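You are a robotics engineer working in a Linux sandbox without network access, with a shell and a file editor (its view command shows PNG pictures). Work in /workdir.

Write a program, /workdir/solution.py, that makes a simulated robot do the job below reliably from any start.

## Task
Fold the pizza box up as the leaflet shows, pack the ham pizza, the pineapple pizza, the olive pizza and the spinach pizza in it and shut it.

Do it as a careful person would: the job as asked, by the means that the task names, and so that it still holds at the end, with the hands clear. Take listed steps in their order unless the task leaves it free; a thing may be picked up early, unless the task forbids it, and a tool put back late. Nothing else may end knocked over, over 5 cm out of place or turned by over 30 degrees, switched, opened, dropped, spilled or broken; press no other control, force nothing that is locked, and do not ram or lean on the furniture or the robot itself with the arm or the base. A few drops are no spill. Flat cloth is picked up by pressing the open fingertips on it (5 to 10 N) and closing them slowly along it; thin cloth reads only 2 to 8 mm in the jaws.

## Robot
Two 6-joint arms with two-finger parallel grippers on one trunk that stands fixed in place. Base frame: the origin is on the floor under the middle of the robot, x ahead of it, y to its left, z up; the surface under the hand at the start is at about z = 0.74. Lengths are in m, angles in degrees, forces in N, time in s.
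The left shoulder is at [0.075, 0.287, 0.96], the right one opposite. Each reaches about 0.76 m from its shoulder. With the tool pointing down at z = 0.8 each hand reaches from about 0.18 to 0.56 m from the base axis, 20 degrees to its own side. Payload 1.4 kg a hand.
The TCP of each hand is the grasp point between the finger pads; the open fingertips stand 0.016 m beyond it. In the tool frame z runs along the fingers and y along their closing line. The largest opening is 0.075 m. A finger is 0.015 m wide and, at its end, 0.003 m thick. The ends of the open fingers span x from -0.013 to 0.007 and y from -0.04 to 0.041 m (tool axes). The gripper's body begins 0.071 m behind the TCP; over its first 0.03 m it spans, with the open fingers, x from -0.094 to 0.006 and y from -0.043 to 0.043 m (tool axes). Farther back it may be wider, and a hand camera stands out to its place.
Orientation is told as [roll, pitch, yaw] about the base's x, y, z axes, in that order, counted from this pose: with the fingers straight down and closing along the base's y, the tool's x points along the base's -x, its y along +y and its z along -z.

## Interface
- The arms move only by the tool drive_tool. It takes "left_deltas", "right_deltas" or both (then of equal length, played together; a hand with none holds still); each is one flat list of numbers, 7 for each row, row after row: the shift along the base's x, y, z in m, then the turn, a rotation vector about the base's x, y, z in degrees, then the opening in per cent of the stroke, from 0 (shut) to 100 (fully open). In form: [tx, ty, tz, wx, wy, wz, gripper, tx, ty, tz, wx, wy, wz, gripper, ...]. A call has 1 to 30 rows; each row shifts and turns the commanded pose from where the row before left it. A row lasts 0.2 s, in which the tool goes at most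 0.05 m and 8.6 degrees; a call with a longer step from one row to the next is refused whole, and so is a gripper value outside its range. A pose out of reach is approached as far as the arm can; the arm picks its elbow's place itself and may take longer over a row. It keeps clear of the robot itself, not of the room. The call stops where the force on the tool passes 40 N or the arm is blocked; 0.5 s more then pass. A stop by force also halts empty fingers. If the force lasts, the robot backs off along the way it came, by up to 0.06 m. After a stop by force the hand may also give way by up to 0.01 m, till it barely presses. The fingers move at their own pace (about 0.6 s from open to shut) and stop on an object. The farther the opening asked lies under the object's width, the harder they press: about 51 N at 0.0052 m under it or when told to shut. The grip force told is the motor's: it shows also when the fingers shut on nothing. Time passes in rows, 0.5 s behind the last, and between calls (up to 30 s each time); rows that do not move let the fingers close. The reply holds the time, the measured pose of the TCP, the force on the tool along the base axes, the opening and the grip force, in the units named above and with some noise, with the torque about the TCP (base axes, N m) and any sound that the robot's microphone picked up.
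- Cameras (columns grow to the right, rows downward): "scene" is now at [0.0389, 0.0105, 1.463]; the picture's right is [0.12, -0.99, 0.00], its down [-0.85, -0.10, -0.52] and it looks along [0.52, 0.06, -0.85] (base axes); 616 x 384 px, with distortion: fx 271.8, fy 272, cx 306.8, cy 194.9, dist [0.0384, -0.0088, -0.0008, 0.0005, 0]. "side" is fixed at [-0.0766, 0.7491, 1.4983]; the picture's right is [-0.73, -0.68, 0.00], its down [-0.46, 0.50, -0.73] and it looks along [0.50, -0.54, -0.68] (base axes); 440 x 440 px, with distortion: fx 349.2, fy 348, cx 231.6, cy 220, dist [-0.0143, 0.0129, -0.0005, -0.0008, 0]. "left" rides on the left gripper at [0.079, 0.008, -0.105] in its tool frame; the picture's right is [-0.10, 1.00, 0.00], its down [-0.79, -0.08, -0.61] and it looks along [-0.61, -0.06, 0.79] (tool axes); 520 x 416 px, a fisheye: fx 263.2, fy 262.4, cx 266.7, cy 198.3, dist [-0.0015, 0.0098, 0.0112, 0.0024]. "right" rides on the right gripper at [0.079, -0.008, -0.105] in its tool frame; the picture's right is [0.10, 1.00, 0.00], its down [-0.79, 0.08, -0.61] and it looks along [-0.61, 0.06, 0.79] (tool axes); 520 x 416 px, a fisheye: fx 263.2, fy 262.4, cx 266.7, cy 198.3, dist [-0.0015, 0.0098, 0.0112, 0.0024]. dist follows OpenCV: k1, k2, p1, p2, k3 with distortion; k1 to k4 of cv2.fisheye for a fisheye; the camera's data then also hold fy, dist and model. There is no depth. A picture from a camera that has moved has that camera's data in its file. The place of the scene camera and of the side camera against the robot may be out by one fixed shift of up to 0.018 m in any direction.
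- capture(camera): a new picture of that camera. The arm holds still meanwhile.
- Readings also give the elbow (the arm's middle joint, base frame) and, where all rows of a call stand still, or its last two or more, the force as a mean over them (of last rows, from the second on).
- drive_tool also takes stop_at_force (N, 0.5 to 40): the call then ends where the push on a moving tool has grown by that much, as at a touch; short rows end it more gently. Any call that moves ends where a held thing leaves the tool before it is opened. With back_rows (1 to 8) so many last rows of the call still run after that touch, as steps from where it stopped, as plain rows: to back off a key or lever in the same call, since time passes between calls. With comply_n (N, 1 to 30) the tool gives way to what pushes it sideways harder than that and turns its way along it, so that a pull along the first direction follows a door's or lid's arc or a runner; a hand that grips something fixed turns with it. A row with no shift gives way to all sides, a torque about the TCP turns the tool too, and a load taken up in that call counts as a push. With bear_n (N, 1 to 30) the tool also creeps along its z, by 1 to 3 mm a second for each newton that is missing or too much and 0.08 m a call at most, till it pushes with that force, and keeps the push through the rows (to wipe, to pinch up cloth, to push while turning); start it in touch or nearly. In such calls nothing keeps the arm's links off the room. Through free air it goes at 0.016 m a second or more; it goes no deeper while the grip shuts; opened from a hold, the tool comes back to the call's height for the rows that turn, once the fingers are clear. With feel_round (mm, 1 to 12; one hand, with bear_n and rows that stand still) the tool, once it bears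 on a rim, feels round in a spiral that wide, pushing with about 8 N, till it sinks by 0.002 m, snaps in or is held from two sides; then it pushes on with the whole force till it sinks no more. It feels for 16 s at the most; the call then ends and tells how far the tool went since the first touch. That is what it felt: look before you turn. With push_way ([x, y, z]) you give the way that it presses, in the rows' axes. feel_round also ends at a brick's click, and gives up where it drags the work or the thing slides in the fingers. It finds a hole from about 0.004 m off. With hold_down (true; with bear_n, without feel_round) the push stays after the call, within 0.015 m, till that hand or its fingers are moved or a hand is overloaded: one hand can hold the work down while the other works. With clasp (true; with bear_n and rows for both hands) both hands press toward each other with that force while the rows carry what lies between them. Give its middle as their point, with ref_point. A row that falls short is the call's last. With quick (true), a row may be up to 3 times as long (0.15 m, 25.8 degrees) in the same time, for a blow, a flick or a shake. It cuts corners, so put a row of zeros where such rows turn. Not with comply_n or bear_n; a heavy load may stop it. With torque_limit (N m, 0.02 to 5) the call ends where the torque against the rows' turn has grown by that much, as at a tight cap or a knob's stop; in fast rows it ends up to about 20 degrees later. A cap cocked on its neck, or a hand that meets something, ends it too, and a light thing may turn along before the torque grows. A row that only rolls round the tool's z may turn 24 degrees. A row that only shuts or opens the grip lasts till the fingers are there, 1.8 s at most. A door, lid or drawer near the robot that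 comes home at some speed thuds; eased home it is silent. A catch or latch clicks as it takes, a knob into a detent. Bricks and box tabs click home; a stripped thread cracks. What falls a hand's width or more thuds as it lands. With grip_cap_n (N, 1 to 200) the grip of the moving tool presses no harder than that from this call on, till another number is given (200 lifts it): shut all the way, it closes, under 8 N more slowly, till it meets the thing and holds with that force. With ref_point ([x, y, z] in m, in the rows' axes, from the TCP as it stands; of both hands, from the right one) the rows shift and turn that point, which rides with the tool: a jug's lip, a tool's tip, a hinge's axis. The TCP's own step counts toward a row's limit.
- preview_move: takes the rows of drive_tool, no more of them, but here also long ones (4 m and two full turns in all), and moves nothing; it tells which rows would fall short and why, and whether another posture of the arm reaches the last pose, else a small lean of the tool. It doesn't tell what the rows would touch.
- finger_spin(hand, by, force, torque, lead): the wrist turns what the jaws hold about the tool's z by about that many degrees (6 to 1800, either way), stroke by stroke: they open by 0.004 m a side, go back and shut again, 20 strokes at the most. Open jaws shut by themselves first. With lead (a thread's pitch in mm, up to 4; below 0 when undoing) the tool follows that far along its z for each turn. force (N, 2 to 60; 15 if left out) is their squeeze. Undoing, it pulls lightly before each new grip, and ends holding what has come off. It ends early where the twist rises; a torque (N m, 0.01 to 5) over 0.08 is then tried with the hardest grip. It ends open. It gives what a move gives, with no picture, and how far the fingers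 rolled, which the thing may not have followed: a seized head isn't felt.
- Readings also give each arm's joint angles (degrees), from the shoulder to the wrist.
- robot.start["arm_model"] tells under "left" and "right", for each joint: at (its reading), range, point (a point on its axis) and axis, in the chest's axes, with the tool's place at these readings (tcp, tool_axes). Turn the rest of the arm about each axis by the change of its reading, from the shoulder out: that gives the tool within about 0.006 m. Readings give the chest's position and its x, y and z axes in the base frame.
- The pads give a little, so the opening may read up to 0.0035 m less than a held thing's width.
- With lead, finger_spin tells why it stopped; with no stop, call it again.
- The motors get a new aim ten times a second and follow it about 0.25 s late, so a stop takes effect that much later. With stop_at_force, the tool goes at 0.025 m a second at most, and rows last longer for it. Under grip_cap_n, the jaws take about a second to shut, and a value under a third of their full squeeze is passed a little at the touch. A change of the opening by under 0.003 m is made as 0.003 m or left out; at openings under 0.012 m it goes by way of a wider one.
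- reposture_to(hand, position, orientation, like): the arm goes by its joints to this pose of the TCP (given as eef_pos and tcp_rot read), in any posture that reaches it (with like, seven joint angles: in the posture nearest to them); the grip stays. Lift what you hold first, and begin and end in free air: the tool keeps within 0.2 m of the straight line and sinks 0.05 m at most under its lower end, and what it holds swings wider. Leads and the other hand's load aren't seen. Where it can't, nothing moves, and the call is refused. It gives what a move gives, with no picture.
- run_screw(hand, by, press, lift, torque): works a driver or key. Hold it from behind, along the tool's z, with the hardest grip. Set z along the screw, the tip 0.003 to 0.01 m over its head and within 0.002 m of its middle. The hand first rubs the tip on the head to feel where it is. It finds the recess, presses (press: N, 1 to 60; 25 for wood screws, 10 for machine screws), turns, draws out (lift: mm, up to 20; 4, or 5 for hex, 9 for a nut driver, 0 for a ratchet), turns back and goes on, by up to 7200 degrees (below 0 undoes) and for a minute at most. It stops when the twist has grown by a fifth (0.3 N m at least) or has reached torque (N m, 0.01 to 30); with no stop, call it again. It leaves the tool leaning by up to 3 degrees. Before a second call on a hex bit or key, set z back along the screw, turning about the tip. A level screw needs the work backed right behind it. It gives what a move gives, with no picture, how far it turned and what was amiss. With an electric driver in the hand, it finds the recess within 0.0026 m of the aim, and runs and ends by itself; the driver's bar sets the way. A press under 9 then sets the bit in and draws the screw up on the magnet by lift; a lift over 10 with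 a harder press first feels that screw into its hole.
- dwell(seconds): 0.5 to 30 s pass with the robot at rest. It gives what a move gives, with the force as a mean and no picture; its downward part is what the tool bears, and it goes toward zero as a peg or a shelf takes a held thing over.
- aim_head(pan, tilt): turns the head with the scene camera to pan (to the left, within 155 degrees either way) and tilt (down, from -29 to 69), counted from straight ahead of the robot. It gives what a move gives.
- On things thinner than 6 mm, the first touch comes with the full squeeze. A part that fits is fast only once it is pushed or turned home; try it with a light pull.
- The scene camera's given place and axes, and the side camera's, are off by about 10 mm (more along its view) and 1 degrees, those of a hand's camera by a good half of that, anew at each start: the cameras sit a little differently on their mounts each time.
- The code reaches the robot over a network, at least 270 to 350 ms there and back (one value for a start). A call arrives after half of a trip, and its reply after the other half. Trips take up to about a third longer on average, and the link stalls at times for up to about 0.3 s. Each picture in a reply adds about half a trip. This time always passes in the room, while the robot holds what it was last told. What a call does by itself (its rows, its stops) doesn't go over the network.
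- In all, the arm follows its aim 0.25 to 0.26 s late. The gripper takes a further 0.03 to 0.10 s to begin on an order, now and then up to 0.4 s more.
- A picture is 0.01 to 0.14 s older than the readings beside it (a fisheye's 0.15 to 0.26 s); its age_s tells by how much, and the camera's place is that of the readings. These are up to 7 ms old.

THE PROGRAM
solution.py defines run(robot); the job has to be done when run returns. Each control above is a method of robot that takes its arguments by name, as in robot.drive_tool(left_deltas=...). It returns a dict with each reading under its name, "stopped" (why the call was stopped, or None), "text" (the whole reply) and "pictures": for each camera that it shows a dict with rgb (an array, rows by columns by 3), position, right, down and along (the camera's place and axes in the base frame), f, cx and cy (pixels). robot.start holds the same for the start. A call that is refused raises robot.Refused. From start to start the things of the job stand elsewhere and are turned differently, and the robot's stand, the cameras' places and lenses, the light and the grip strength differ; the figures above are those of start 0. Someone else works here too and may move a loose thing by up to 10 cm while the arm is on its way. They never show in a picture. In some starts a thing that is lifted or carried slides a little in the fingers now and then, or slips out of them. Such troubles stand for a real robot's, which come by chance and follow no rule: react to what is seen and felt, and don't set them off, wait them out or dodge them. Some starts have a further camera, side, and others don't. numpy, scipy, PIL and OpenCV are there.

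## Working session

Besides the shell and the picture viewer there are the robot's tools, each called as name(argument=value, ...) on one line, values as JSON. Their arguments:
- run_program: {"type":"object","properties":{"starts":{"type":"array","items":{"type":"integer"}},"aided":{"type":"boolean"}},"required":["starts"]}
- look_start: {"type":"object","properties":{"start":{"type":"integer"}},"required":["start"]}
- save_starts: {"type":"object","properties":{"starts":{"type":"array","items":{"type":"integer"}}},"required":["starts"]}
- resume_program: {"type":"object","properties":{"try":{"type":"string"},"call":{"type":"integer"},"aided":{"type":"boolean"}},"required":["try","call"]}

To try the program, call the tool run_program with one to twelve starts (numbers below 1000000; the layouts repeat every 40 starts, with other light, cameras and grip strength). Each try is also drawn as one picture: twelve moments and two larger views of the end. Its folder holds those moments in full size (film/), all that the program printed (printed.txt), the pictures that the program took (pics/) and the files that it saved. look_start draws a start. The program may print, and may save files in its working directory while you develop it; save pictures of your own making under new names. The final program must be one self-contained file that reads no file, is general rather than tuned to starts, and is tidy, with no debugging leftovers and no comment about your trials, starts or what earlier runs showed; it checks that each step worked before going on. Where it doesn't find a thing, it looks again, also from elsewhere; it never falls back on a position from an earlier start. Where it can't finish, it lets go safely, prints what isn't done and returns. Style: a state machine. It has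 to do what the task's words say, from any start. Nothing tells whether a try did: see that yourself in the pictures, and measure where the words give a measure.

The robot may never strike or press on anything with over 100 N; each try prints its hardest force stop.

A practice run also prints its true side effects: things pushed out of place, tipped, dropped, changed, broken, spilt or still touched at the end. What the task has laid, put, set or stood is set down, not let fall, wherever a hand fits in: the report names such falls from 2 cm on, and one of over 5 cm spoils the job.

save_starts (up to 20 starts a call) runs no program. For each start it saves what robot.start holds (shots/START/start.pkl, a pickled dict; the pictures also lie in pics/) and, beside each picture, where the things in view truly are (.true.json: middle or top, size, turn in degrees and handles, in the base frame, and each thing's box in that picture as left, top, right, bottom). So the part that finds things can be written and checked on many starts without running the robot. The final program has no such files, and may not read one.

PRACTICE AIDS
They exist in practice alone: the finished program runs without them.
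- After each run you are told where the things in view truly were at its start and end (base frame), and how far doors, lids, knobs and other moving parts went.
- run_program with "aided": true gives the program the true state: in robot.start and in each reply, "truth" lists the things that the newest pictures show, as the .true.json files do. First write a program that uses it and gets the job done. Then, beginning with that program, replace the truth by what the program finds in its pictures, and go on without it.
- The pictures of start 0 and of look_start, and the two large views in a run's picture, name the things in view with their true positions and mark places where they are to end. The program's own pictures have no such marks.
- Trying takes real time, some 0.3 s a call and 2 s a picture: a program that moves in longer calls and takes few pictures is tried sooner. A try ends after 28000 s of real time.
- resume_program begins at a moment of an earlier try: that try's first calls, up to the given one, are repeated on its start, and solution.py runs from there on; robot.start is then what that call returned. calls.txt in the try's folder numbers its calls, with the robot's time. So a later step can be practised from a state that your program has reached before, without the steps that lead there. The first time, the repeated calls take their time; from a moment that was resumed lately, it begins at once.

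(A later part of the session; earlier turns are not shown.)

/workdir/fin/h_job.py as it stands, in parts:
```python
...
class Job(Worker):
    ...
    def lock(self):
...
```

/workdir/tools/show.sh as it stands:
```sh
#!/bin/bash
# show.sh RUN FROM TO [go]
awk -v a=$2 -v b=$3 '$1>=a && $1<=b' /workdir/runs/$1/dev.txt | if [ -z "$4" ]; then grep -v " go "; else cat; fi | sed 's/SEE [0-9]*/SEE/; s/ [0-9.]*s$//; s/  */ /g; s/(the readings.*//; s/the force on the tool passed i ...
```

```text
truly, at the start (base frame, m): pizza box middle [0.298, 0.182, 0.741], turned -88.0 degrees; ham pizza middle [0.415, -0.033, 0.759], turned -1.0 degrees; pizza box inside top [0.3, 0.182, 0.743], turned -88.0 degrees; pineapple pizza middle [0.325, -0.032, 0.759], turned 69.0 degrees; olive pizza middle [0.414, -0.123, 0.759], turned 139.0 degrees; spinach pizza middle [0.324, -0.122, 0.759], turned -151.0 degrees; pizza box right side middle [0.303, 0.064, 0.741], turned to 0.0 degrees (shut 90.0, open 0.0); pizza box back wall middle [0.411, 0.186, 0.741], turned to -0.0 degrees (shut 90.0, open 0.0); pizza box front wall middle [0.185, 0.177, 0.741], turned to -0.0 degrees (shut 90.0, open 0.0); pizza box right back ear middle [0.416, 0.069, 0.741], turned to 0.0 degrees (shut 90.0, open 0.0); pizza box right front ear middle [0.188, 0.059, 0.741], turned to -0.0 degrees (shut 90.0, open 0.0); pizza box wall top middle [0.157, 0.176, 0.741], turned to -0.0 degrees (shut 90.0, open 0.0); pizza box left side middle [0.293, 0.3, 0.741], turned to 0.0 degrees (shut 90.0, open 0.0); pizza box inner wall middle [0.13, 0.174, 0.741], turned to -0.0 degrees (shut 90.0, open 0.0); pizza box left back ear middle [0.405, 0.304, 0.741], turned to 0.0 degrees (shut 90.0, open 0.0); pizza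 box left front ear middle [0.178, 0.295, 0.741], turned to -0.0 degrees (shut 90.0, open 0.0)
truly, at the end (base frame, m): pizza box middle [0.201, 0.118, 0.741], turned -36.0 degrees; ham pizza middle [0.146, 0.114, 0.752], turned 54.0 degrees; pizza box inside top [0.202, 0.12, 0.743], turned -36.0 degrees; pineapple pizza middle [0.196, 0.175, 0.752], turned 144.0 degrees; olive pizza middle [0.204, 0.075, 0.752], turned -169.0 degrees; spinach pizza middle [0.249, 0.129, 0.752], turned -99.0 degrees; pizza box left lid wing middle [0.211, 0.288, 0.861], turned to 80.9 degrees (shut 90.0, open 0.0); pizza box lid flap middle [0.304, 0.259, 0.937], turned to 87.1 degrees (shut 90.0, open 0.0); pizza box lid middle [0.295, 0.246, 0.851], turned to 23.7 degrees (shut 90.0, open 0.0); pizza box left back ear middle [0.196, 0.226, 0.766], turned to 94.1 degrees (shut 90.0, open 0.0); pizza box right lid wing middle [0.359, 0.179, 0.861], turned to 83.4 degrees (shut 90.0, open 0.0); pizza box back wall middle [0.264, 0.204, 0.758], turned to 42.6 degrees (shut 90.0, open 0.0); box leaflet middle [0.53, 0.603, 0.873], turned -103.0 degrees; pizza box left side middle [0.125, 0.175, 0.766], turned to 89.0 degrees (shut 90.0, open 0.0); napkin middle [0.536, -0.348, 0.759], its own corners [[0.519, -0.426, 0.741], [0.457, -0.328, 0.741], [0.628, -0.251, 0.741], [0.66, -0.429, 0.741]], 32% lying open; pizza box right back ear middle [0.306, 0.147, 0.766], turned to 91.2 degrees (shut 90.0, open 0.0)
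truly, parts that move: pizza box right side turns from 90 (shut) to 0 (open) degrees: 0 at the start, 0 to 141.6 on the way, 89 at the end; pizza box back wall turns from 90 (shut) to 0 (open) degrees: -0 at the start, -1.5 to 90.6 on the way, 42.6 at the end; pizza box front wall turns from 90 (shut) to 0 (open) degrees: -0 at the start, -0.4 to 90.5 on the way, 89.4 at the end; pizza box right back ear turns from 90 (shut) to 0 (open) degrees: 0 at the start, -11.8 to 156 on the way, 91.2 at the end; pizza box right front ear turns from 90 (shut) to 0 (open) degrees: -0 at the start, -11.6 to 140.4 on the way, 89.6 at the end; pizza box wall top turns from 90 (shut) to 0 (open) degrees: -0 at the start, -0.1 to 89.3 on the way, 86.9 at the end; pizza box left side turns from 90 (shut) to 0 (open) degrees: 0 at the start, 0 to 142.3 on the way, 89 at the end; pizza box inner wall turns from 90 (shut) to 0 (open) degrees: -0 at the start, -0.1 to 125.6 on the way, 92.3 at the end
SURVEY 37s [298 182 2] 
SIDES 262s [306 223 -2] ls=84 rs=84
SECOND_HAND 310s [319 257 -29] 
EARS 715s [413 161 0] lfe=84 rfe=83 lbe=96 rbe=93
INNER_WALL 1033s [471 183 13] ls=83 lfe=82 wt=8 iw=74
FRONT_WALL 1200s [443 148 10] rs=81 lfe=84 fw=36 wt=10
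LOCK 1292s [423 140 9] ls=89 rs=89 lfe=90 rfe=90 fw=89 wt=89 iw=90
LID_EDGES 1818s [78 198 8] lw=80 rw=82 flap=86
BACK_WALL 1906s [363 152 10] bw=37
PACK 2089s [355 150 11] 
Setback in shutting the lid: the lid is not where it should be
  at call 966 ls=89 rs=89 lfe=90 rfe=90 lbe=94 rbe=91 fw=89 wt=87 iw=92 bw=64 lid=48 lw=117 rw=83 flap=135
Setback in shutting the lid: the lid is not where it should be
  at call 977 ls=89 rs=89 lfe=90 rfe=90 lbe=94 rbe=91 fw=89 wt=87 iw=92 bw=43 lid=24 lw=81 rw=83 flap=87
Setback in shutting the lid: the lid is not where it should be
  at call 988 ls=89 rs=89 lfe=90 rfe=90 lbe=94 rbe=91 fw=89 wt=87 iw=92 bw=43 lid=24 lw=81 rw=83 flap=87

start 24: the program ran to its end; ended at 2294 s after 960 calls; force stops 4, the hardest at 40 N; side effects: none; picture: runs/074_start24/film.png
truly, at the start (base frame, m): pizza box middle [0.331, 0.151, 0.741], turned -107.0 degrees; ham pizza middle [0.533, -0.159, 0.759], turned -34.0 degrees; pizza box inside top [0.333, 0.15, 0.743], turned -107.0 degrees; pineapple pizza middle [0.458, -0.109, 0.759], turned 36.0 degrees; olive pizza middle [0.483, -0.234, 0.759], turned 106.0 degrees; spinach pizza middle [0.408, -0.184, 0.759], turned 176.0 degrees; pizza box right side middle [0.296, 0.038, 0.741], turned to 0.0 degrees (shut 90.0, open 0.0); pizza box back wall middle [0.439, 0.117, 0.741], turned to -0.0 degrees (shut 90.0, open 0.0); pizza box right back ear middle [0.403, 0.004, 0.741], turned to 0.0 degrees (shut 90.0, open 0.0); pizza box front wall middle [0.223, 0.185, 0.741], turned to -0.0 degrees (shut 90.0, open 0.0); pizza box right front ear middle [0.186, 0.072, 0.741], turned to -0.0 degrees (shut 90.0, open 0.0); pizza box wall top middle [0.197, 0.193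, 0.741], turned to -0.0 degrees (shut 90.0, open 0.0); pizza box left side middle [0.367, 0.263, 0.741], turned to 0.0 degrees (shut 90.0, open 0.0); pizza box inner wall middle [0.171, 0.201, 0.741], turned to -0.0 degrees (shut 90.0, open 0.0); pizza box left back ear middle [0.474, 0.229, 0.741], turned to 0.0 degrees (shut 90.0, open 0.0); pizza box left front ear middle [0.257, 0.298, 0.741], turned to -0.0 degrees (shut 90.0, open 0.0)
truly, at the end (base frame, m): pizza box middle [-0.049, 0.491, 0.049], turned -135.0 degrees; ham pizza middle [0.532, -0.16, 0.759], turned -34.0 degrees; pineapple pizza middle [0.457, -0.11, 0.759], turned 36.0 degrees; olive pizza middle [0.483, -0.235, 0.759], turned 106.0 degrees; spinach pizza middle [0.529, 0.207, 0.749], turned -98.0 degrees; napkin middle [0.586, -0.448, 0.759], its own corners [[0.569, -0.526, 0.741], [0.507, -0.428, 0.741], [0.677, -0.351, 0.741], [0.71, -0.529, 0.741]], 32% lying open
truly, parts that move: pizza box right side turns from 90 (shut) to 0 (open) degrees: 0 at the start, 0 to 140 on the way, 88.8 at the end; pizza box back wall turns from 90 (shut) to 0 (open) degrees: -0 at the start, -3.1 to 4.9 on the way, -3.1 at the end; pizza box right back ear turns from 90 (shut) to 0 (open) degrees: 0 at the start, -8.6 to 156.1 on the way, 91.3 at the end; pizza box front wall turns from 90 (shut) to 0 (open) degrees: -0 at the start, -0.9 to 90.6 on the way, 89.5 at the end; pizza box right front ear turns from 90 (shut) to 0 (open) degrees: -0 at the start, -8.3 to 140.4 on the way, 89.6 at the end; pizza box wall top turns from 90 (shut) to 0 (open) degrees: -0 at the start, -0.1 to 82.2 on the way, 81.4 at the end; pizza box left side turns from 90 (shut) to 0 (open) degrees: 0 at the start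, 0 to 141.6 on the way, 88.9 at the end; pizza box inner wall turns from 90 (shut) to 0 (open) degrees: -0 at the start, -0.1 to 132.2 on the way, 97.7 at the end
left hand): the force on the tool passed its limit at 40 N (the readings are from after the stop); the commanded pose is now the measured one
  at call 557 ls=88 rs=88 lfe=90 rfe=90 lbe=94 rbe=92 fw=90 wt=43 iw=124
LOCK 1400s [431 73 7] ls=89 rs=89 lfe=90 rfe=90 fw=89 wt=82 iw=97
Setback in folding up the wings and the flap of the lid: the left hand falls short
  at call 670 ls=89 rs=89 lfe=90 rfe=90 lbe=88 rbe=92 fw=90 wt=82 iw=97 lw=81
Setback in folding up the wings and the flap of the lid: the flap is not where it should be
  at call 849 ls=89 rs=89 lfe=90 rfe=90 lbe=88 rbe=91 fw=90 wt=81 iw=98 bw=-3 lid=-2 lw=81 rw=82 flap=8
Setback in folding up the wings and the flap of the lid: the box is not where it should be
  at call 861 ls=89 rs=89 lfe=90 rfe=90 lbe=88 rbe=91 fw=90 wt=81 iw=98 bw=-3 lid=-2 lw=81 rw=82 flap=8
SKIP LID_EDGES
Setback in raising the back wall: the left hand falls short
  at call 865 ls=89 rs=89 lfe=90 rfe=90 lbe=88 rbe=91 fw=90 wt=81 iw=98 bw=-3 lid=-2 lw=81 rw=82 flap=8
Setback in raising the back wall: the box is not where it should be
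  at call 877 ls=89 rs=89 lfe=90 rfe=90 lbe=88 rbe=91 fw=90 wt=81 iw=98 bw=-3 lid=-2 lw=81 rw=82 flap=8
Setback in raising the back wall: the box is not where it should be
  at call 889 ls=89 rs=89 lfe=90 rfe=90 lbe=88 rbe=91 fw=90 wt=81 iw=98 bw=-3 lid=-2 lw=81 rw=82 flap=8
SKIP BACK_WALL
Setback in packing the pizzas: the left hand falls short
  at call 893 ls=89 rs=89 lfe=90 rfe=90 lbe=88 rbe=91 fw=90 wt=81 iw=98 bw=-3 lid=-2 lw=81 rw=82 flap=8
Setback in packing the pizzas: stopped in row 2 (right hand): the force on the tool passed its limit at 40 N (the readings are from after the stop); the commanded pose is now the measured one
  at call 920 ls=89 rs=89 lfe=90 rfe=90 lbe=88 rbe=91 fw=90 wt=81 iw=98 bw=-3 lid=-2 lw=81 rw=82 flap=8
Setback in packing the pizzas: the box is not where it should be
  at call 932 ls=89 rs=89 lfe=90 rfe=90 lbe=88 rbe=91 fw=90 wt=81 iw=98 bw=-3 lid=-2 lw=81 rw=82 flap=8
SKIP PACK
Setback in shutting the lid: the left hand falls short
  at call 935 ls=89 rs=89 lfe=90 rfe=90 lbe=88 rbe=91 fw=90 wt=81 iw=98 bw=-3 lid=-2 lw=81 rw=82 flap=8
Setback in shutting the lid: the lid is not where it should be
  at call 946 ls=89 rs=89 lfe=90 rfe=90 lbe=88 rbe=91 fw=90 wt=81 iw=98 bw=-3 lid=-2 lw=81 rw=82 flap=8
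Setback in shutting the lid: the lid is not where it should be
  at call 957 ls=89 rs=89 lfe=90 rfe=90 lbe=88 rbe=91 fw=90 wt=81 iw=98 bw=-3 lid=-2 lw=81 rw=82 flap=8

start 25: the program ran to its end; ended at 2027 s after 906 calls; force stops 1, the hardest at 40 N; side effects: pizza box on the floor; picture: runs/074_start25/film.png
truly, at the start (base frame, m): pizza box middle [0.383, 0.164, 0.741], turned -92.0 degrees; ham pizza middle [0.448, -0.107, 0.759], turned 106.0 degrees; pizza box inside top [0.385, 0.163, 0.743], turned -92.0 degrees; pineapple pizza middle [0.473, -0.194, 0.759], turned 176.0 degrees; olive pizza middle [0.535, -0.082, 0.759], turned -114.0 degrees; spinach pizza middle [0.56, -0.169, 0.759], turned -44.0 degrees; pizza box front wall middle [0.27, 0.168, 0.741], turned to -0.0 degrees (shut 90.0, open 0.0); pizza box wall top middle [0.242, 0.169, 0.741], turned to -0.0 degrees (shut 90.0, open 0.0); pizza box inner wall middle [0.215, 0.17, 0.741], turned to -0.0 degrees (shut 90.0, open 0.0); pizza box right front ear middle [0.263, 0.05, 0.741], turned to -0.0 degrees (shut 90.0, open 0.0); pizza box right side middle [0.378, 0.045, 0.741], turned to 0.0 degrees (shut 90.0, open 0.0); pizza box left front ear middle [0.273, 0.286, 0.741], turned to -0.0 degrees (shut 90.0, open 0.0); pizza box left side middle [0.387, 0.282, 0.741], turned to 0.0 degrees (shut 90.0, open 0.0); pizza box back wall middle [0.496, 0.159, 0.741], turned to -0.0 degrees (shut 90.0, open 0.0); pizza box right back ear middle [0.491, 0.041, 0.741], turned to 0.0 degrees (shut 90.0, open 0.0); pizza box left back ear middle [0.5, 0.277, 0.741], turned to 0.0 degrees (shut 90.0, open 0.0)
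truly, at the end (base frame, m): pizza box middle [0.285, 0.47, 0.002], turned 18.0 degrees; ham pizza middle [0.509, 0.233, 0.767], turned 134.0 degrees; pizza box inside top [0.285, 0.472, 0.003], turned 18.0 degrees; pineapple pizza middle [0.519, 0.24, 0.749], turned -133.0 degrees; olive pizza middle [0.536, -0.097, 0.759], turned -117.0 degrees; spinach pizza middle [0.555, -0.185, 0.759], turned -47.0 degrees
truly, parts that move: pizza box front wall turns from 90 (shut) to 0 (open) degrees: -0 at the start, -0.8 to 90.6 on the way, 89.4 at the end; pizza box wall top turns from 90 (shut) to 0 (open) degrees: -0 at the start, -0.1 to 86.3 on the way, 85.6 at the end; pizza box inner wall turns from 90 (shut) to 0 (open) degrees: -0 at the start, -0.8 to 137.6 on the way, 93.5 at the end; pizza box right front ear turns from 90 (shut) to 0 (open) degrees: -0 at the start, -8.5 to 143 on the way, 89.6 at the end; pizza box right side turns from 90 (shut) to 0 (open) degrees: 0 at the start, 0 to 138.6 on the way, 89 at the end; pizza box left front ear turns from 90 (shut) to 0 (open) degrees: -0 at the start, -6.3 to 143.7 on the way, 89.6 at the end; pizza box left side turns from 90 (shut) to 0 (open) degrees: 0 at the start, 0 to 137.6 on the way, 89.7 at the end; pizza box back wall turns from 90 (shut) to 0 (open) degrees: -0 at the start, -2.1 to 1.9 on the way, -1.4 at the end
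398s [322 191 -19] 
EARS 763s [442 137 0] lfe=85 rfe=85 lbe=95 rbe=93
INNER_WALL 946s [458 92 23] wt=4 iw=75
FRONT_WALL 1060s [461 96 22] fw=36
Setback in locking the inner wall over the ears: the inner wall has not rolled over
  at call 517 ls=85 rs=85 lfe=106 rfe=107 lbe=94 rbe=92 fw=72 wt=7 iw=104
Setback in locking the inner wall over the ears: stopped in row 4 (left hand): the arm was blocked (hand on something outside); the commanded pose is now the measured one
  at call 555 ls=88 rs=88 lfe=90 rfe=90 lbe=94 rbe=92 fw=90 wt=70 iw=106
LOCK 1317s [447 74 9] ls=89 rs=89 lfe=90 rfe=90 fw=89 wt=86 iw=93
Setback in folding up the wings and the flap of the lid: the left hand falls short
  at call 698 ls=90 rs=89 lfe=90 rfe=90 lbe=94 rbe=92 fw=89 wt=86 iw=94 lw=79
Setback in folding up the wings and the flap of the lid: the left hand falls short
  at call 706 ls=90 rs=89 lfe=90 rfe=90 lbe=94 rbe=92 fw=89 wt=86 iw=94 lw=79
Setback in folding up the wings and the flap of the lid: the right wing is not where it should be
  at call 766 ls=90 rs=89 lfe=90 rfe=90 lbe=93 rbe=92 fw=89 wt=86 iw=94 lw=78 rw=79
SKIP LID_EDGES
Setback in raising the back wall: the box is not where it should be
  at call 775 ls=90 rs=89 lfe=90 rfe=90 lbe=93 rbe=92 fw=89 wt=86 iw=94 lw=78 rw=79
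Setback in raising the back wall: the box is not where it should be
  at call 786 ls=90 rs=89 lfe=90 rfe=90 lbe=93 rbe=92 fw=89 wt=86 iw=94 lw=78 rw=79
Setback in raising the back wall: the box is not where it should be
  at call 798 ls=90 rs=89 lfe=90 rfe=90 lbe=93 rbe=92 fw=89 wt=86 iw=94 lw=78 rw=79
SKIP BACK_WALL
Setback in packing the pizzas: the box is not where it should be
  at call 808 ls=90 rs=89 lfe=90 rfe=90 lbe=93 rbe=92 fw=89 wt=86 iw=94 lw=78 rw=79
Setback in packing the pizzas: the box is not where it should be
  at call 840 ls=90 rs=89 lfe=90 rfe=90 lbe=93 rbe=92 fw=89 wt=86 iw=94 lw=78 rw=79
Setback in packing the pizzas: the box is not where it should be
  at call 873 ls=90 rs=89 lfe=90 rfe=90 lbe=93 rbe=92 fw=89 wt=86 iw=94 lw=78 rw=79
SKIP PACK
Setback in shutting the lid: the box is not where it should be
  at call 882 ls=90 rs=89 lfe=90 rfe=90 lbe=93 rbe=92 fw=89 wt=86 iw=94 lw=78 rw=79
Setback in shutting the lid: the lid is not where it should be
  at call 892 ls=90 rs=89 lfe=90 rfe=90 lbe=93 rbe=92 fw=89 wt=86 iw=94 lw=78 rw=79
Setback in shutting the lid: the lid is not where it should be
  at call 903 ls=90 rs=89 lfe=90 rfe=90 lbe=93 rbe=92 fw=89 wt=86 iw=94 lw=78 rw=79

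start 27: the program ran to its end; ended at 2237 s after 989 calls; force stops 3, the hardest at 42 N; side effects: none; picture: runs/074_start27/film.png
truly, at the start (base frame, m): pizza box middle [0.392, 0.043, 0.741], turned -78.0 degrees; ham pizza middle [0.436, -0.268, 0.759], turned -159.0 degrees; pizza box inside top [0.394, 0.043, 0.743], turned -78.0 degrees; pineapple pizza middle [0.52, -0.235, 0.759], turned -89.0 degrees; olive pizza middle [0.403, -0.184, 0.759], turned -19.0 degrees; spinach pizza middle [0.487, -0.151, 0.759], turned 51.0 degrees; pizza box front wall middle [0.281, 0.02, 0.741], turned to -0.0 degrees (shut 90.0, open 0.0); pizza box wall top middle [0.254, 0.014, 0.741], turned to -0.0 degrees (shut 90.0, open 0.0); pizza box inner wall middle [0.228, 0.009, 0.741], turned to 0.0 degrees (shut 90.0, open 0.0); pizza box left front ear middle [0.256, 0.135, 0.741], turned to -0.0 degrees (shut 90.0, open 0.0); pizza box right front ear middle [0.303, -0.096, 0.741], turned to -0.0 degrees (shut 90.0, open 0.0); pizza box left side middle [0.368, 0.159, 0.741], turned to 0.0 degrees (shut 90.0, open 0.0); pizza box right side middle [0.416, -0.073, 0.741], turned to 0.0 degrees (shut 90.0, open 0.0); small beech board middle [0.461, -0.21, 0.745], turned -159.0 degrees; pizza box back wall middle [0.503, 0.066, 0.741], turned to -0.0 degrees (shut 90.0, open 0.0); pizza box left back ear middle [0.479, 0.181, 0.741], turned to 0.0 degrees (shut 90.0, open 0.0)
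truly, at the end (base frame, m): pizza box middle [0.318, 0.038, 0.741], turned -78.0 degrees; ham pizza middle [0.361, 0.016, 0.752], turned -151.0 degrees; pizza box inside top [0.32, 0.039, 0.743], turned -78.0 degrees; pineapple pizza middle [0.293, -0.006, 0.752], turned -65.0 degrees; olive pizza middle [0.346, 0.08, 0.752], turned -11.0 degrees; spinach pizza middle [0.278, 0.066, 0.752], turned 80.0 degrees; napkin middle [0.536, -0.498, 0.759], its own corners [[0.519, -0.576, 0.741], [0.457, -0.478, 0.741], [0.627, -0.401, 0.741], [0.66, -0.579, 0.741]], 32% lying open; pizza box left side middle [0.297, 0.133, 0.765], turned to 83.2 degrees (shut 90.0, open 0.0); small beech board middle [0.465, -0.22, 0.745], turned -163.0 degrees; box leaflet middle [0.623, 0.456, 0.873], turned -78.0 degrees; pizza box left back ear middle [0.387, 0.125, 0.768], turned to 88.5 degrees (shut 90.0, open 0.0); pizza box left front ear middle [0.217, 0.086, 0.769], turned to 84.1 degrees (shut 90.0, open 0.0)
truly, parts that move: pizza box front wall turns from 90 (shut) to 0 (open) degrees: -0 at the start, -0.9 to 90.6 on the way, 51.5 at the end; pizza box wall top turns from 90 (shut) to 0 (open) degrees: -0 at the start, -0 to 69.4 on the way, 37.7 at the end; pizza box inner wall turns from 90 (shut) to 0 (open) degrees: 0 at the start, 0 to 130.9 on the way, 75.7 at the end; pizza box left front ear turns from 90 (shut) to 0 (open) degrees: -0 at the start, -6.7 to 141.9 on the way, 84.1 at the end; pizza box right front ear turns from 90 (shut) to 0 (open) degrees: -0 at the start, -10 to 143.8 on the way, 85 at the end; pizza box left side turns from 90 (shut) to 0 (open) degrees: 0 at the start, 0 to 137.2 on the way, 83.2 at the end; pizza box right side turns from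 90 (shut) to 0 (open) degrees: 0 at the start, 0 to 140.8 on the way, 84.1 at the end; pizza box back wall turns from 90 (shut) to 0 (open) degrees: -0 at the start, -2.2 to 35.4 on the way, 0.5 at the end
SURVEY 43s [392 43 12] 
SIDES 487s [437 137 -14] ls=78 rs=84
SECOND_HAND 536s [318 105 -9] 
EARS 886s [463 46 -8] lfe=83 rfe=85 lbe=97 rbe=93
INNER_WALL 1100s [438 35 14] wt=6 iw=78
FRONT_WALL 1193s [439 40 13] fw=37
Setback in locking the inner wall over the ears: stopped in row 26 (left hand): the arm was blocked (hand on something outside); the commanded pose is now the measured one
  at call 579 ls=88 rs=88 lfe=90 rfe=90 lbe=96 rbe=92 fw=90 wt=68 iw=107
Setback in locking the inner wall over the ears: stopped in row 28 (left hand): the arm was blocked (hand on something outside); the commanded pose is now the measured one
  at call 627 ls=88 rs=88 lfe=90 rfe=90 lbe=96 rbe=92 fw=90 wt=68 iw=106
Setback in locking the inner wall over the ears: stopped in row 29 (left hand): the arm was blocked (hand on something outside); the commanded pose is now the measured one
  at call 675 ls=88 rs=88 lfe=90 rfe=90 lbe=96 rbe=92 fw=90 wt=69 iw=107
SKIP LOCK
Setback in folding up the wings and the flap of the lid: the left hand falls short
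  at call 774 ls=87 rs=87 lfe=86 rfe=91 lbe=81 rbe=92 fw=58 wt=38 iw=79 bw=-2 lw=79
Setback in folding up the wings and the flap of the lid: the left hand falls short
  at call 782 ls=86 rs=86 lfe=85 rfe=91 lbe=81 rbe=92 fw=56 wt=38 iw=78 lw=79
Setback in folding up the wings and the flap of the lid: the box is not where it should be
  at call 795 ls=86 rs=86 lfe=85 rfe=91 lbe=81 rbe=92 fw=56 wt=38 iw=78 lw=79
SKIP LID_EDGES
BACK_WALL 1848s [311 73 2] ls=83 lfe=85 lbe=88 fw=52 wt=37 iw=76 bw=35 lw=79
PACK 2001s [309 73 2] ls=81 lfe=80 fw=42
Setback in shutting the lid: the left hand falls short
  at call 915 ls=81 rs=84 lfe=80 rfe=85 lbe=88 rbe=92 fw=42 wt=37 iw=76 bw=35 lw=79
Setback in shutting the lid: the lid does not stay shut
  at call 956 ls=84 rs=84 lfe=84 rfe=85 lbe=88 rbe=92 fw=52 wt=38 iw=76 bw=28 lid=-2 lw=79
Setback in shutting the lid: stopped in row 8 (left hand): the arm was blocked (hand on something outside); the commanded pose is now the measured one
  at call 985 ls=83 rs=84 lfe=84 rfe=85 lbe=88 rbe=92 fw=52 wt=38 iw=76 lw=79

start 28: the program ran to its end; ended at 2311 s after 1020 calls; force stops 1, the hardest at 40 N; side effects: pizza box flap is still touched; picture: runs/074_start28/film.png
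truly, at the start (base frame, m): pizza box middle [0.43, 0.242, 0.741], turned -102.0 degrees; ham pizza middle [0.436, 0.0, 0.759], turned 79.0 degrees; pizza box inside top [0.431, 0.241, 0.743], turned -102.0 degrees; pineapple pizza middle [0.418, -0.088, 0.759], turned 149.0 degrees; olive pizza middle [0.524, -0.017, 0.759], turned -141.0 degrees; spinach pizza middle [0.507, -0.105, 0.759], turned -71.0 degrees; small beech board middle [0.471, -0.052, 0.745], turned 79.0 degrees; pizza box front wall middle [0.319, 0.266, 0.741], turned to -0.0 degrees (shut 90.0, open 0.0); pizza box wall top middle [0.292, 0.271, 0.741], turned to -0.0 degrees (shut 90.0, open 0.0); pizza box inner wall middle [0.266, 0.277, 0.741], turned to 0.0 degrees (shut 90.0, open 0.0); pizza box right front ear middle [0.293, 0.151, 0.741], turned to -0.0 degrees (shut 90.0, open 0.0); pizza box right side middle [0.405, 0.126, 0.741], turned to 0.0 degrees (shut 90.0, open 0.0); pizza box left front ear middle [0.342, 0.381, 0.741], turned to -0.0 degrees (shut 90.0, open 0.0); pizza box left side middle [0.455, 0.357, 0.741], turned to 0.0 degrees (shut 90.0, open 0.0); pizza box right back ear middle [0.515, 0.103, 0.741], turned to 0.0 degrees (shut 90.0, open 0.0); pizza box back wall middle [0.54, 0.218, 0.741], turned to -0.0 degrees (shut 90.0, open 0.0)
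truly, at the end (base frame, m): pizza box middle [0.223, 0.171, 0.13], turned -55.0 degrees; ham pizza middle [0.436, 0.0, 0.759], turned 79.0 degrees; pineapple pizza middle [0.418, -0.088, 0.759], turned 149.0 degrees; olive pizza middle [0.524, -0.017, 0.759], turned -141.0 degrees; spinach pizza middle [0.507, -0.105, 0.759], turned -71.0 degrees
truly, parts that move: pizza box front wall turns from 90 (shut) to 0 (open) degrees: -0 at the start, -0.8 to 77.2 on the way, 29 at the end; pizza box wall top turns from 90 (shut) to 0 (open) degrees: -0 at the start, -1 to 17.1 on the way, 8.3 at the end; pizza box inner wall turns from 90 (shut) to 0 (open) degrees: 0 at the start, 0 to 134.6 on the way, 87.1 at the end; pizza box right front ear turns from 90 (shut) to 0 (open) degrees: -0 at the start, -15.9 to 138.3 on the way, 86.2 at the end; pizza box right side turns from 90 (shut) to 0 (open) degrees: 0 at the start, 0 to 143.3 on the way, 84.3 at the end; pizza box left front ear turns from 90 (shut) to 0 (open) degrees: -0 at the start, -12.6 to 145 on the way, 84.9 at the end; pizza box left side turns from 90 (shut) to 0 (open) degrees: 0 at the start, 0 to 142.1 on the way, 83.7 at the end; pizza box right back ear turns from 90 (shut) to 0 (open) degrees: 0 at the start, -16.4 to 153.3 on the way, 85.7 at the end
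SURVEY 40s [430 242 -12] 
SIDES 293s [436 228 -12] ls=84 rs=85 rfe=-3 rbe=-4
SECOND_HAND 345s [266 223 -10] 
Setback in folding the ears in: the right hand falls short
  at call 192 ls=84 rs=83 rfe=-3 rbe=153
Setback in folding the ears in: the right hand falls short
  at call 213 ls=84 rs=82 rfe=-3 rbe=144
EARS 769s [409 168 1] lfe=86 rfe=82 lbe=94 rbe=87
INNER_WALL 962s [451 179 14] wt=6 iw=80
FRONT_WALL 1075s [438 170 12] rs=82 fw=33
Setback in locking the inner wall over the ears: the inner wall has not rolled over
  at call 522 ls=89 rs=89 lfe=88 rfe=91 lbe=94 rbe=87 fw=65 wt=8 iw=111
Setback in locking the inner wall over the ears: the inner wall has not rolled over
  at call 555 ls=90 rs=90 lfe=88 rfe=90 lbe=94 rbe=87 fw=64 wt=8 iw=113
Setback in locking the inner wall over the ears: the inner wall has not rolled over
  at call 599 ls=92 rs=91 lfe=108 rfe=99 lbe=94 rbe=87 fw=71 wt=6 iw=113
SKIP LOCK
Setback in folding up the wings and the flap of the lid: the right wing does not stay up
  at call 821 ls=84 rs=85 lfe=86 rfe=86 lbe=93 rbe=86 fw=61 wt=8 iw=106 bw=-4 lid=-2 lw=83 rw=3
Setback in folding up the wings and the flap of the lid: the flap is not where it should be
  at call 983 ls=84 rs=84 lfe=85 rfe=86 lbe=93 rbe=86 fw=29 wt=8 iw=87 bw=-3 lid=-4 lw=82 rw=81 flap=28
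Setback in folding up the wings and the flap of the lid: the box is not where it should be
  at call 995 ls=84 rs=84 lfe=85 rfe=86 lbe=93 rbe=86 fw=29 wt=8 iw=87 bw=-3 lid=-4 lw=82 rw=81 flap=28
SKIP LID_EDGES
Setback in raising the back wall: the box is not where it should be
  at call 1005 ls=84 rs=84 lfe=85 rfe=86 lbe=93 rbe=86 fw=29 wt=8 iw=87 bw=-3 lid=-4 lw=82 rw=81 flap=28
Setback in raising the back wall: the box is not where it should be
  at call 1017 ls=84 rs=84 lfe=85 rfe=86 lbe=93 rbe=86 fw=29 wt=8 iw=87 bw=-3 lid=-4 lw=82 rw=81 flap=28

start 31: the program ran to its end; ended at 2202 s after 933 calls; force stops 1, the hardest at 40 N; side effects: none; picture: runs/074_start31/film.png
truly, at the start (base frame, m): pizza box middle [0.362, 0.171, 0.741], turned -95.0 degrees; ham pizza middle [0.439, -0.064, 0.759], turned 66.0 degrees; pizza box inside top [0.364, 0.171, 0.743], turned -95.0 degrees; pineapple pizza middle [0.401, -0.146, 0.759], turned 136.0 degrees; olive pizza middle [0.521, -0.102, 0.759], turned -154.0 degrees; spinach pizza middle [0.483, -0.183, 0.759], turned -84.0 degrees; pizza box front wall middle [0.25, 0.18, 0.741], turned to -0.0 degrees (shut 90.0, open 0.0); pizza box right side middle [0.352, 0.053, 0.741], turned to 0.0 degrees (shut 90.0, open 0.0); pizza box right front ear middle [0.238, 0.063, 0.741], turned to -0.0 degrees (shut 90.0, open 0.0); pizza box wall top middle [0.222, 0.183, 0.741], turned to -0.0 degrees (shut 90.0, open 0.0); pizza box inner wall middle [0.195, 0.185, 0.741], turned to 0.0 degrees (shut 90.0, open 0.0); napkin middle [0.536, -0.398, 0.759], its own corners [[0.519, -0.476, 0.741], [0.457, -0.378, 0.741], [0.628, -0.301, 0.741], [0.66, -0.479, 0.741]], 32% lying open; pizza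 box left side middle [0.372, 0.289, 0.741], turned to 0.0 degrees (shut 90.0, open 0.0); pizza box left front ear middle [0.258, 0.298, 0.741], turned to -0.0 degrees (shut 90.0, open 0.0); pizza box back wall middle [0.475, 0.161, 0.741], turned to -0.0 degrees (shut 90.0, open 0.0); pizza box right back ear middle [0.465, 0.044, 0.741], turned to 0.0 degrees (shut 90.0, open 0.0)
truly, at the end (base frame, m): pizza box middle [0.303, 0.103, 0.741], turned -75.0 degrees; ham pizza middle [0.331, 0.147, 0.752], turned 80.0 degrees; pizza box inside top [0.305, 0.103, 0.743], turned -75.0 degrees; pineapple pizza middle [0.266, 0.129, 0.752], turned 171.0 degrees; olive pizza middle [0.349, 0.077, 0.752], turned -139.0 degrees; spinach pizza middle [0.284, 0.059, 0.752], turned -49.0 degrees; pizza box left lid wing middle [0.283, 0.191, 0.771], turned to 87.6 degrees (shut 90.0, open 0.0); pizza box left side middle [0.278, 0.194, 0.766], turned to 89.2 degrees (shut 90.0, open 0.0); napkin middle [0.536, -0.398, 0.759], its own corners [[0.519, -0.476, 0.741], [0.457, -0.378, 0.741], [0.628, -0.301, 0.741], [0.66, -0.479, 0.741]], 32% lying open; pizza box left back ear middle [0.368, 0.19, 0.766], turned to 89.5 degrees (shut 90.0, open 0.0); pizza box left front ear middle [0.203, 0.143, 0.766], turned to 89.6 degrees (shut 90.0, open 0.0); pizza box lid middle [0.31, 0.105, 0.79], turned to 92.2 degrees (shut 90.0, open 0.0); pizza box wall top middle [0.22, 0.08, 0.79], turned to 81.4 degrees (shut 90.0, open 0.0); pizza box back wall middle [0.39, 0.127, 0.766], turned to 87.3 degrees (shut 90.0, open 0.0); pizza box lid flap middle [0.228, 0.082, 0.771], turned to 87.3 degrees (shut 90.0, open 0.0); box leaflet middle [0.64, 0.536, 0.873], turned -107.0 degrees
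truly, parts that move: pizza box front wall turns from 90 (shut) to 0 (open) degrees: -0 at the start, -0.8 to 90.6 on the way, 89.5 at the end; pizza box right side turns from 90 (shut) to 0 (open) degrees: 0 at the start, 0 to 142.5 on the way, 89.2 at the end; pizza box right front ear turns from 90 (shut) to 0 (open) degrees: -0 at the start, -13.5 to 140.3 on the way, 89.6 at the end; pizza box wall top turns from 90 (shut) to 0 (open) degrees: -0 at the start, -0.1 to 86 on the way, 81.4 at the end; pizza box inner wall turns from 90 (shut) to 0 (open) degrees: 0 at the start, 0 to 146.5 on the way, 97.7 at the end; pizza box left side turns from 90 (shut) to 0 (open) degrees: 0 at the start, 0 to 138.4 on the way, 89.2 at the end; pizza box left front ear turns from 90 (shut) to 0 (open) degrees: -0 at the start, -8 to 143.3 on the way, 89.6 at the end; pizza box back wall turns from 90 (shut) to 0 (open) degrees: -0 at the start, -1.6 to 87.3 on the way, 87.3 at the end
SURVEY 42s [362 171 -5] 
SIDES 381s [383 214 -7] ls=81 rs=85
SECOND_HAND 431s [290 147 -9] 
EARS 813s [452 122 0] lfe=85 rfe=82 lbe=95 rbe=92
INNER_WALL 1055s [441 128 11] wt=4 iw=87
FRONT_WALL 1179s [458 133 10] rs=81 fw=33
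LOCK 1261s [440 128 8] ls=89 rs=89 lfe=90 rfe=90 fw=89 wt=86 iw=93
LID_EDGES 1875s [143 123 20] wt=82 lw=82 rw=83 flap=79
BACK_WALL 1962s [316 108 13] iw=97 bw=37
PACK 2123s [316 108 13] 
SHUT 2200s [303 103 15] lbe=90 bw=87 lid=92 lw=88 rw=88 flap=87
```

```bash
cd /workdir
for s in 6 11 12 15 16 19 23 24 25 27 28 31; do echo -n "$s: "; grep " == " runs/074_start$s/dev.txt | awk '{printf "%s %s@%s  ", $3,$4,$1}'; echo; done
```

```text
6: SURVEY 42s@23  SIDES 359s@156  SECOND_HAND 412s@181  EARS 821s@348  INNER_WALL 1182s@498  FRONT_WALL 1300s@553  LOCK 1404s@605  
11: SURVEY 43s@23  SIDES 308s@132  SECOND_HAND 362s@157  EARS 717s@300  INNER_WALL 930s@396  FRONT_WALL 1026s@441  
12: SURVEY 42s@23  SIDES 319s@146  SECOND_HAND 373s@171  EARS 887s@383  INNER_WALL 1199s@512  FRONT_WALL 1320s@568  BACK_WALL 1893s@802  PACK 2083s@891  
15: SURVEY 44s@23  SIDES 339s@154  SECOND_HAND 393s@179  EARS 821s@355  INNER_WALL 1058s@466  FRONT_WALL 1181s@523  LOCK 1431s@639  
16: SURVEY 44s@23  SIDES 476s@185  SECOND_HAND 528s@210  EARS 952s@383  INNER_WALL 1217s@498  FRONT_WALL 1309s@542  LOCK 1510s@633  
19: SURVEY 42s@23  SIDES 402s@182  SECOND_HAND 454s@207  EARS 843s@374  INNER_WALL 1081s@483  FRONT_WALL 1211s@547  
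23: SURVEY 37s@22  SIDES 262s@127  SECOND_HAND 310s@152  EARS 715s@325  INNER_WALL 1033s@464  FRONT_WALL 1200s@544  LOCK 1292s@589  LID_EDGES 1818s@805  BACK_WALL 1906s@835  PACK 2089s@935  
24: SURVEY 39s@22  SIDES 318s@133  SECOND_HAND 373s@158  EARS 873s@359  INNER_WALL 1096s@456  FRONT_WALL 1239s@524  LOCK 1400s@602  
25: SURVEY 37s@22  SIDES 347s@157  SECOND_HAND 398s@182  EARS 763s@336  INNER_WALL 946s@422  FRONT_WALL 1060s@480  LOCK 1317s@601  
27: SURVEY 43s@23  SIDES 487s@221  SECOND_HAND 536s@246  EARS 886s@395  INNER_WALL 1100s@491  FRONT_WALL 1193s@536  BACK_WALL 1848s@826  PACK 2001s@911  
28: SURVEY 40s@23  SIDES 293s@143  SECOND_HAND 345s@168  EARS 769s@341  INNER_WALL 962s@428  FRONT_WALL 1075s@485  
31: SURVEY 42s@23  SIDES 381s@168  SECOND_HAND 431s@193  EARS 813s@347  INNER_WALL 1055s@455  FRONT_WALL 1179s@512  LOCK 1261s@549  LID_EDGES 1875s@795  BACK_WALL 1962s@825  PACK 2123s@910  SHUT 2200s@932  
```

View /workdir/runs/074_start31/film.png

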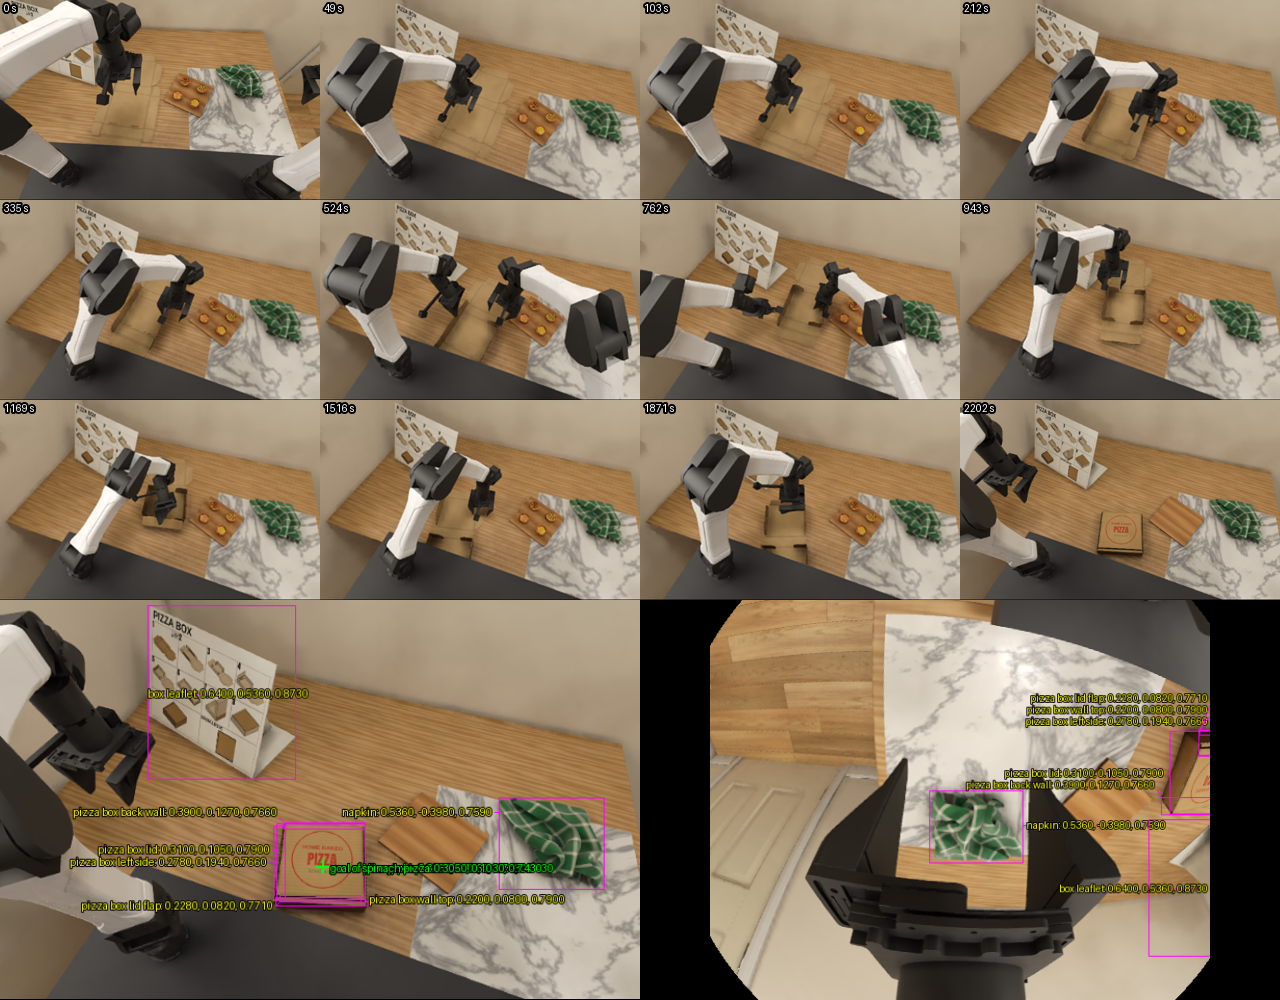

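```bash
cd /workdir; tools/show.sh 074_start31 549 795 | grep -v "LEVEL\|CHECKP" | awk '/ARRANGE|CARRY|SEE|!!|SETB/ {print; next} { n=split($0,a,"|"); if (length(a[2])>2) print }' | cut -c1-110 | head -130
```

```text
549 SEE left front wall sh 0.85 0.78 a=88 err [ 8.8 -8.3 -0.4] rs-5 lfe-6 rfe-9 wt+5
550 CARRY [200. 120. 10.] [35. 94. 28.]
553 SEE left sh 0.92 err [10.4 -4.6 -0.8] lfe-6 rfe-9 wt+5
556 do L[42 84 30] e[5 -3 2] F[3 -3 3] w2/26 | 448 130 8 
557 do L[41 88 31] e[5 1 3] F[-5 1 2] w2/26 | 199 126 11 
561 SEE left sh 0.96 err [ 8. -3. -1.4] lfe-6 rfe-9 wt+5
561 ARRANGE Flap left wing 1 room 21
567 SEE left sh 0.89 err [ 9.8 -2.1 -1.2] lfe-6 rfe-9 wt+5
573 do L[237 75 3] e[1 12 0] F[2 -7 -19] w31/0 | lw=14
574 do L[251 68 95] e[14 -2 5] F[0 1 2] w73/0 | 196 124 10 
580 SEE left left wing sh 0.92 0.92 a=13 err [10.4 -1.6 -0.8] lfe-6 rfe-9 wt+5
585 do L[233 73 3] e[-2 15 0] F[2 -12 -19] w39/7 | lw=61
586 do L[248 60 95] e[10 -3 5] F[1 1 4] w73/0 | 194 118 9 lw=31
592 SEE left left wing sh 0.94 0.96 a=31 err [ 9.5 -1.1 -1.3] lfe-6 rfe-9 wt+5
597 do L[234 76 5] e[-1 18 2] F[3 -11 -19] w29/11 | 193 116 8 lw=79
599 do L[235 60 10] e[-1 2 7] F[-1 -1 -19] w3/21 | lw=142
600 do L[235 57 4] e[-1 -1 1] F[-3 3 -11] w47/0 | lw=81
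607 SEE left left wing sh 0.90 0.95 a=80 err [ 9.5 -2.8 -1. ] lfe-6 rfe-9 wt+5
612 do L[236 68 6] e[1 19 3] F[3 -8 -19] w4/10 | 193 118 8 lw=135
614 do L[236 65 5] e[1 17 2] F[4 -11 -16] w3/21 | 194 116 9 lw=142
615 do L[235 68 4] e[0 15 1] F[-6 0 -11] w47/0 | 193 114 8 lw=81
616 do L[250 53 94] e[12 -3 4] F[2 0 2] w74/0 | 191 111 8 
622 SEE left left wing sh 0.93 1.00 a=81 err [ 9.7 -1.8 -1.4] lfe-6 rfe-9 wt+5
627 do L[239 59 4] e[3 11 1] F[2 -8 -18] w8/10 | 190 114 8 lw=145
629 do L[239 63 7] e[3 15 4] F[2 -10 -16] w3/21 | 192 110 9 lw=142
630 do L[239 60 4] e[2 10 1] F[-4 0 -10] w47/0 | 191 108 9 lw=82
631 do L[251 51 97] e[13 -6 7] F[2 0 2] w73/0 | 189 105 8 
637 SEE left left wing sh 0.88 0.91 a=82 err [ 9.6 -1. -1.2] lfe-6 rfe-9 wt+5
638 CARRY [160. 200. 10.] [200. 90.5 22. ]
641 SEE left sh 0.95 err [ 7.7 -2.7 -1.3] lfe-6 rfe-9 rbe+5 wt+5
644 do L[207 81 19] e[-2 1 -3] F[1 0 4] w2/25 | 187 110 7 lw=90
645 do L[205 84 23] e[3 -1 1] F[-5 2 3] w2/25 | 159 202 11 lw=88
646 do L[215 83 89] e[13 -1 2] F[2 1 2] w26/0 | lw=82
649 SEE left sh 0.94 err [ 9.3 -1.8 -1. ] lfe-6 rfe-9 wt+5
649 ARRANGE Flap right wing 0 room 19
655 SEE left sh 0.92 err [ 9.4 -2.3 -0.4] lfe-6 rfe-9 wt+6
662 do L[232 -94 1] e[-3 -8 -2] F[0 6 -14] w30/0 | 158 205 12 rw=15
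663 do L[241 -96 91] e[8 -7 1] F[0 -1 3] w73/0 | 159 209 12 
669 SEE left right wing sh 0.95 1.00 a=13 err [10.6 -1.6 -0.3] lfe-6 rfe-9 wt+6
674 do L[235 -90 1] e[-4 -7 -2] F[1 7 -19] w38/6 | 153 213 15 lbe=94 rw=61
675 do L[243 -101 92] e[8 -6 2] F[0 -1 2] w74/0 | 153 218 17 rw=36
681 SEE left right wing sh 0.88 0.86 a=35 err [10.7 -2.3 -1. ] lfe-6 rfe-9 wt+6
686 do L[233 -74 1] e[-3 -5 -2] F[1 1 -17] w17/1 | rw=131
688 do L[233 -81 6] e[-3 -11 3] F[2 7 -16] w3/20 | 153 220 17 rw=141
689 do L[234 -78 2] e[-2 -2 -1] F[1 3 -6] w47/0 | 152 225 17 rw=82
696 SEE left right wing sh 0.94 0.99 a=81 err [11.5 -3.1 -0.9] lfe-6 rfe-9 wt+6
700 do L[235 -71 1] e[-2 -1 -2] F[-3 5 -16] w73/0 | 153 227 18 
701 do L[234 -83 10] e[-3 -14 7] F[-1 4 -19] w2/60 | rw=133
703 do L[235 -77 7] e[-3 -11 4] F[2 7 -16] w3/20 | rw=143
704 do L[234 -76 2] e[-1 -2 -1] F[1 3 -6] w47/0 | 153 231 18 rw=84
705 do L[246 -82 92] e[11 -6 2] F[0 -1 2] w74/0 | 153 233 18 
711 SEE left right wing sh 0.97 0.96 a=83 err [11.5 -2.5 -0.4] lfe-6 rfe-9 wt+6
712 CARRY [160. 120. 20.] [200. 90.5 22. ]
715 SEE left sh 0.93 err [10.5 -1. -1. ] lfe-6 rfe-9 wt+6
718 do L[208 83 23] e[5 -1 1] F[1 -1 4] w2/24 | 159 238 17 lw=89
719 do L[205 81 24] e[5 2 2] F[-5 0 2] w2/24 | 156 130 20 
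720 do L[214 78 92] e[12 -3 5] F[0 -2 2] w26/0 | lw=82
723 SEE left sh 0.95 err [ 8. -1.2 -0.9] lfe-6 rfe-9 wt+6
723 ARRANGE Flap flap 2 room 19
729 SEE left sh 0.84 err [ 7. -1.6 -0.7] lfe-6 rfe-8 fw+4
735 do L[297 -8 2] e[8 1 -1] F[-4 2 -8] w14/0 | 158 131 20 
736 do L[304 -11 93] e[10 -5 3] F[1 0 2] w74/0 | 155 128 20 
742 SEE left flap sh 0.85 1.00 a=0 err [ 7.2 -2.5 -0.8] lfe-6 rfe-7 fw+4 iw+4
748 do L[303 -8 1] e[6 1 -2] F[-6 2 -9] w34/0 | 151 127 20 rbe=90 flap=11
749 do L[309 -12 93] e[9 -4 3] F[1 0 2] w74/0 | 149 125 20 
755 SEE left flap sh 0.82 0.93 a=8 err [ 8.1 -2.3 -1.2] lfe-6 rfe-5 iw+4
761 do L[309 -12 2] e[8 -1 -1] F[-6 0 -8] w36/3 | 142 123 20 flap=41
762 do L[310 -17 93] e[10 -6 3] F[1 0 2] w73/0 | flap=17
768 SEE left flap sh 0.84 0.97 a=16 err [ 7.5 -1.9 -1.4] lfe-6 rfe-3 iw+5
773 do L[293 -9 1] e[11 3 -2] F[-9 -1 -13] w41/6 | flap=73
774 do L[290 -21 92] e[9 -9 2] F[1 1 2] w74/0 | flap=36
780 SEE left flap sh 0.82 0.82 a=34 err [ 7.1 -2.1 -1.5] lfe-6 rfe-4 iw+5
785 do L[292 -9 2] e[11 3 -1] F[-5 0 -13] w7/6 | flap=142
787 do L[296 -8 5] e[15 4 2] F[-9 -2 -11] w2/22 | flap=136
788 do L[286 -13 2] e[5 -1 -1] F[-3 0 -3] w48/0 | rw=83 flap=79
795 SEE left flap sh 0.80 0.87 a=78 err [ 7. -2.3 -1.6] lfe-6 rfe-4 wt+3 iw+5
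```

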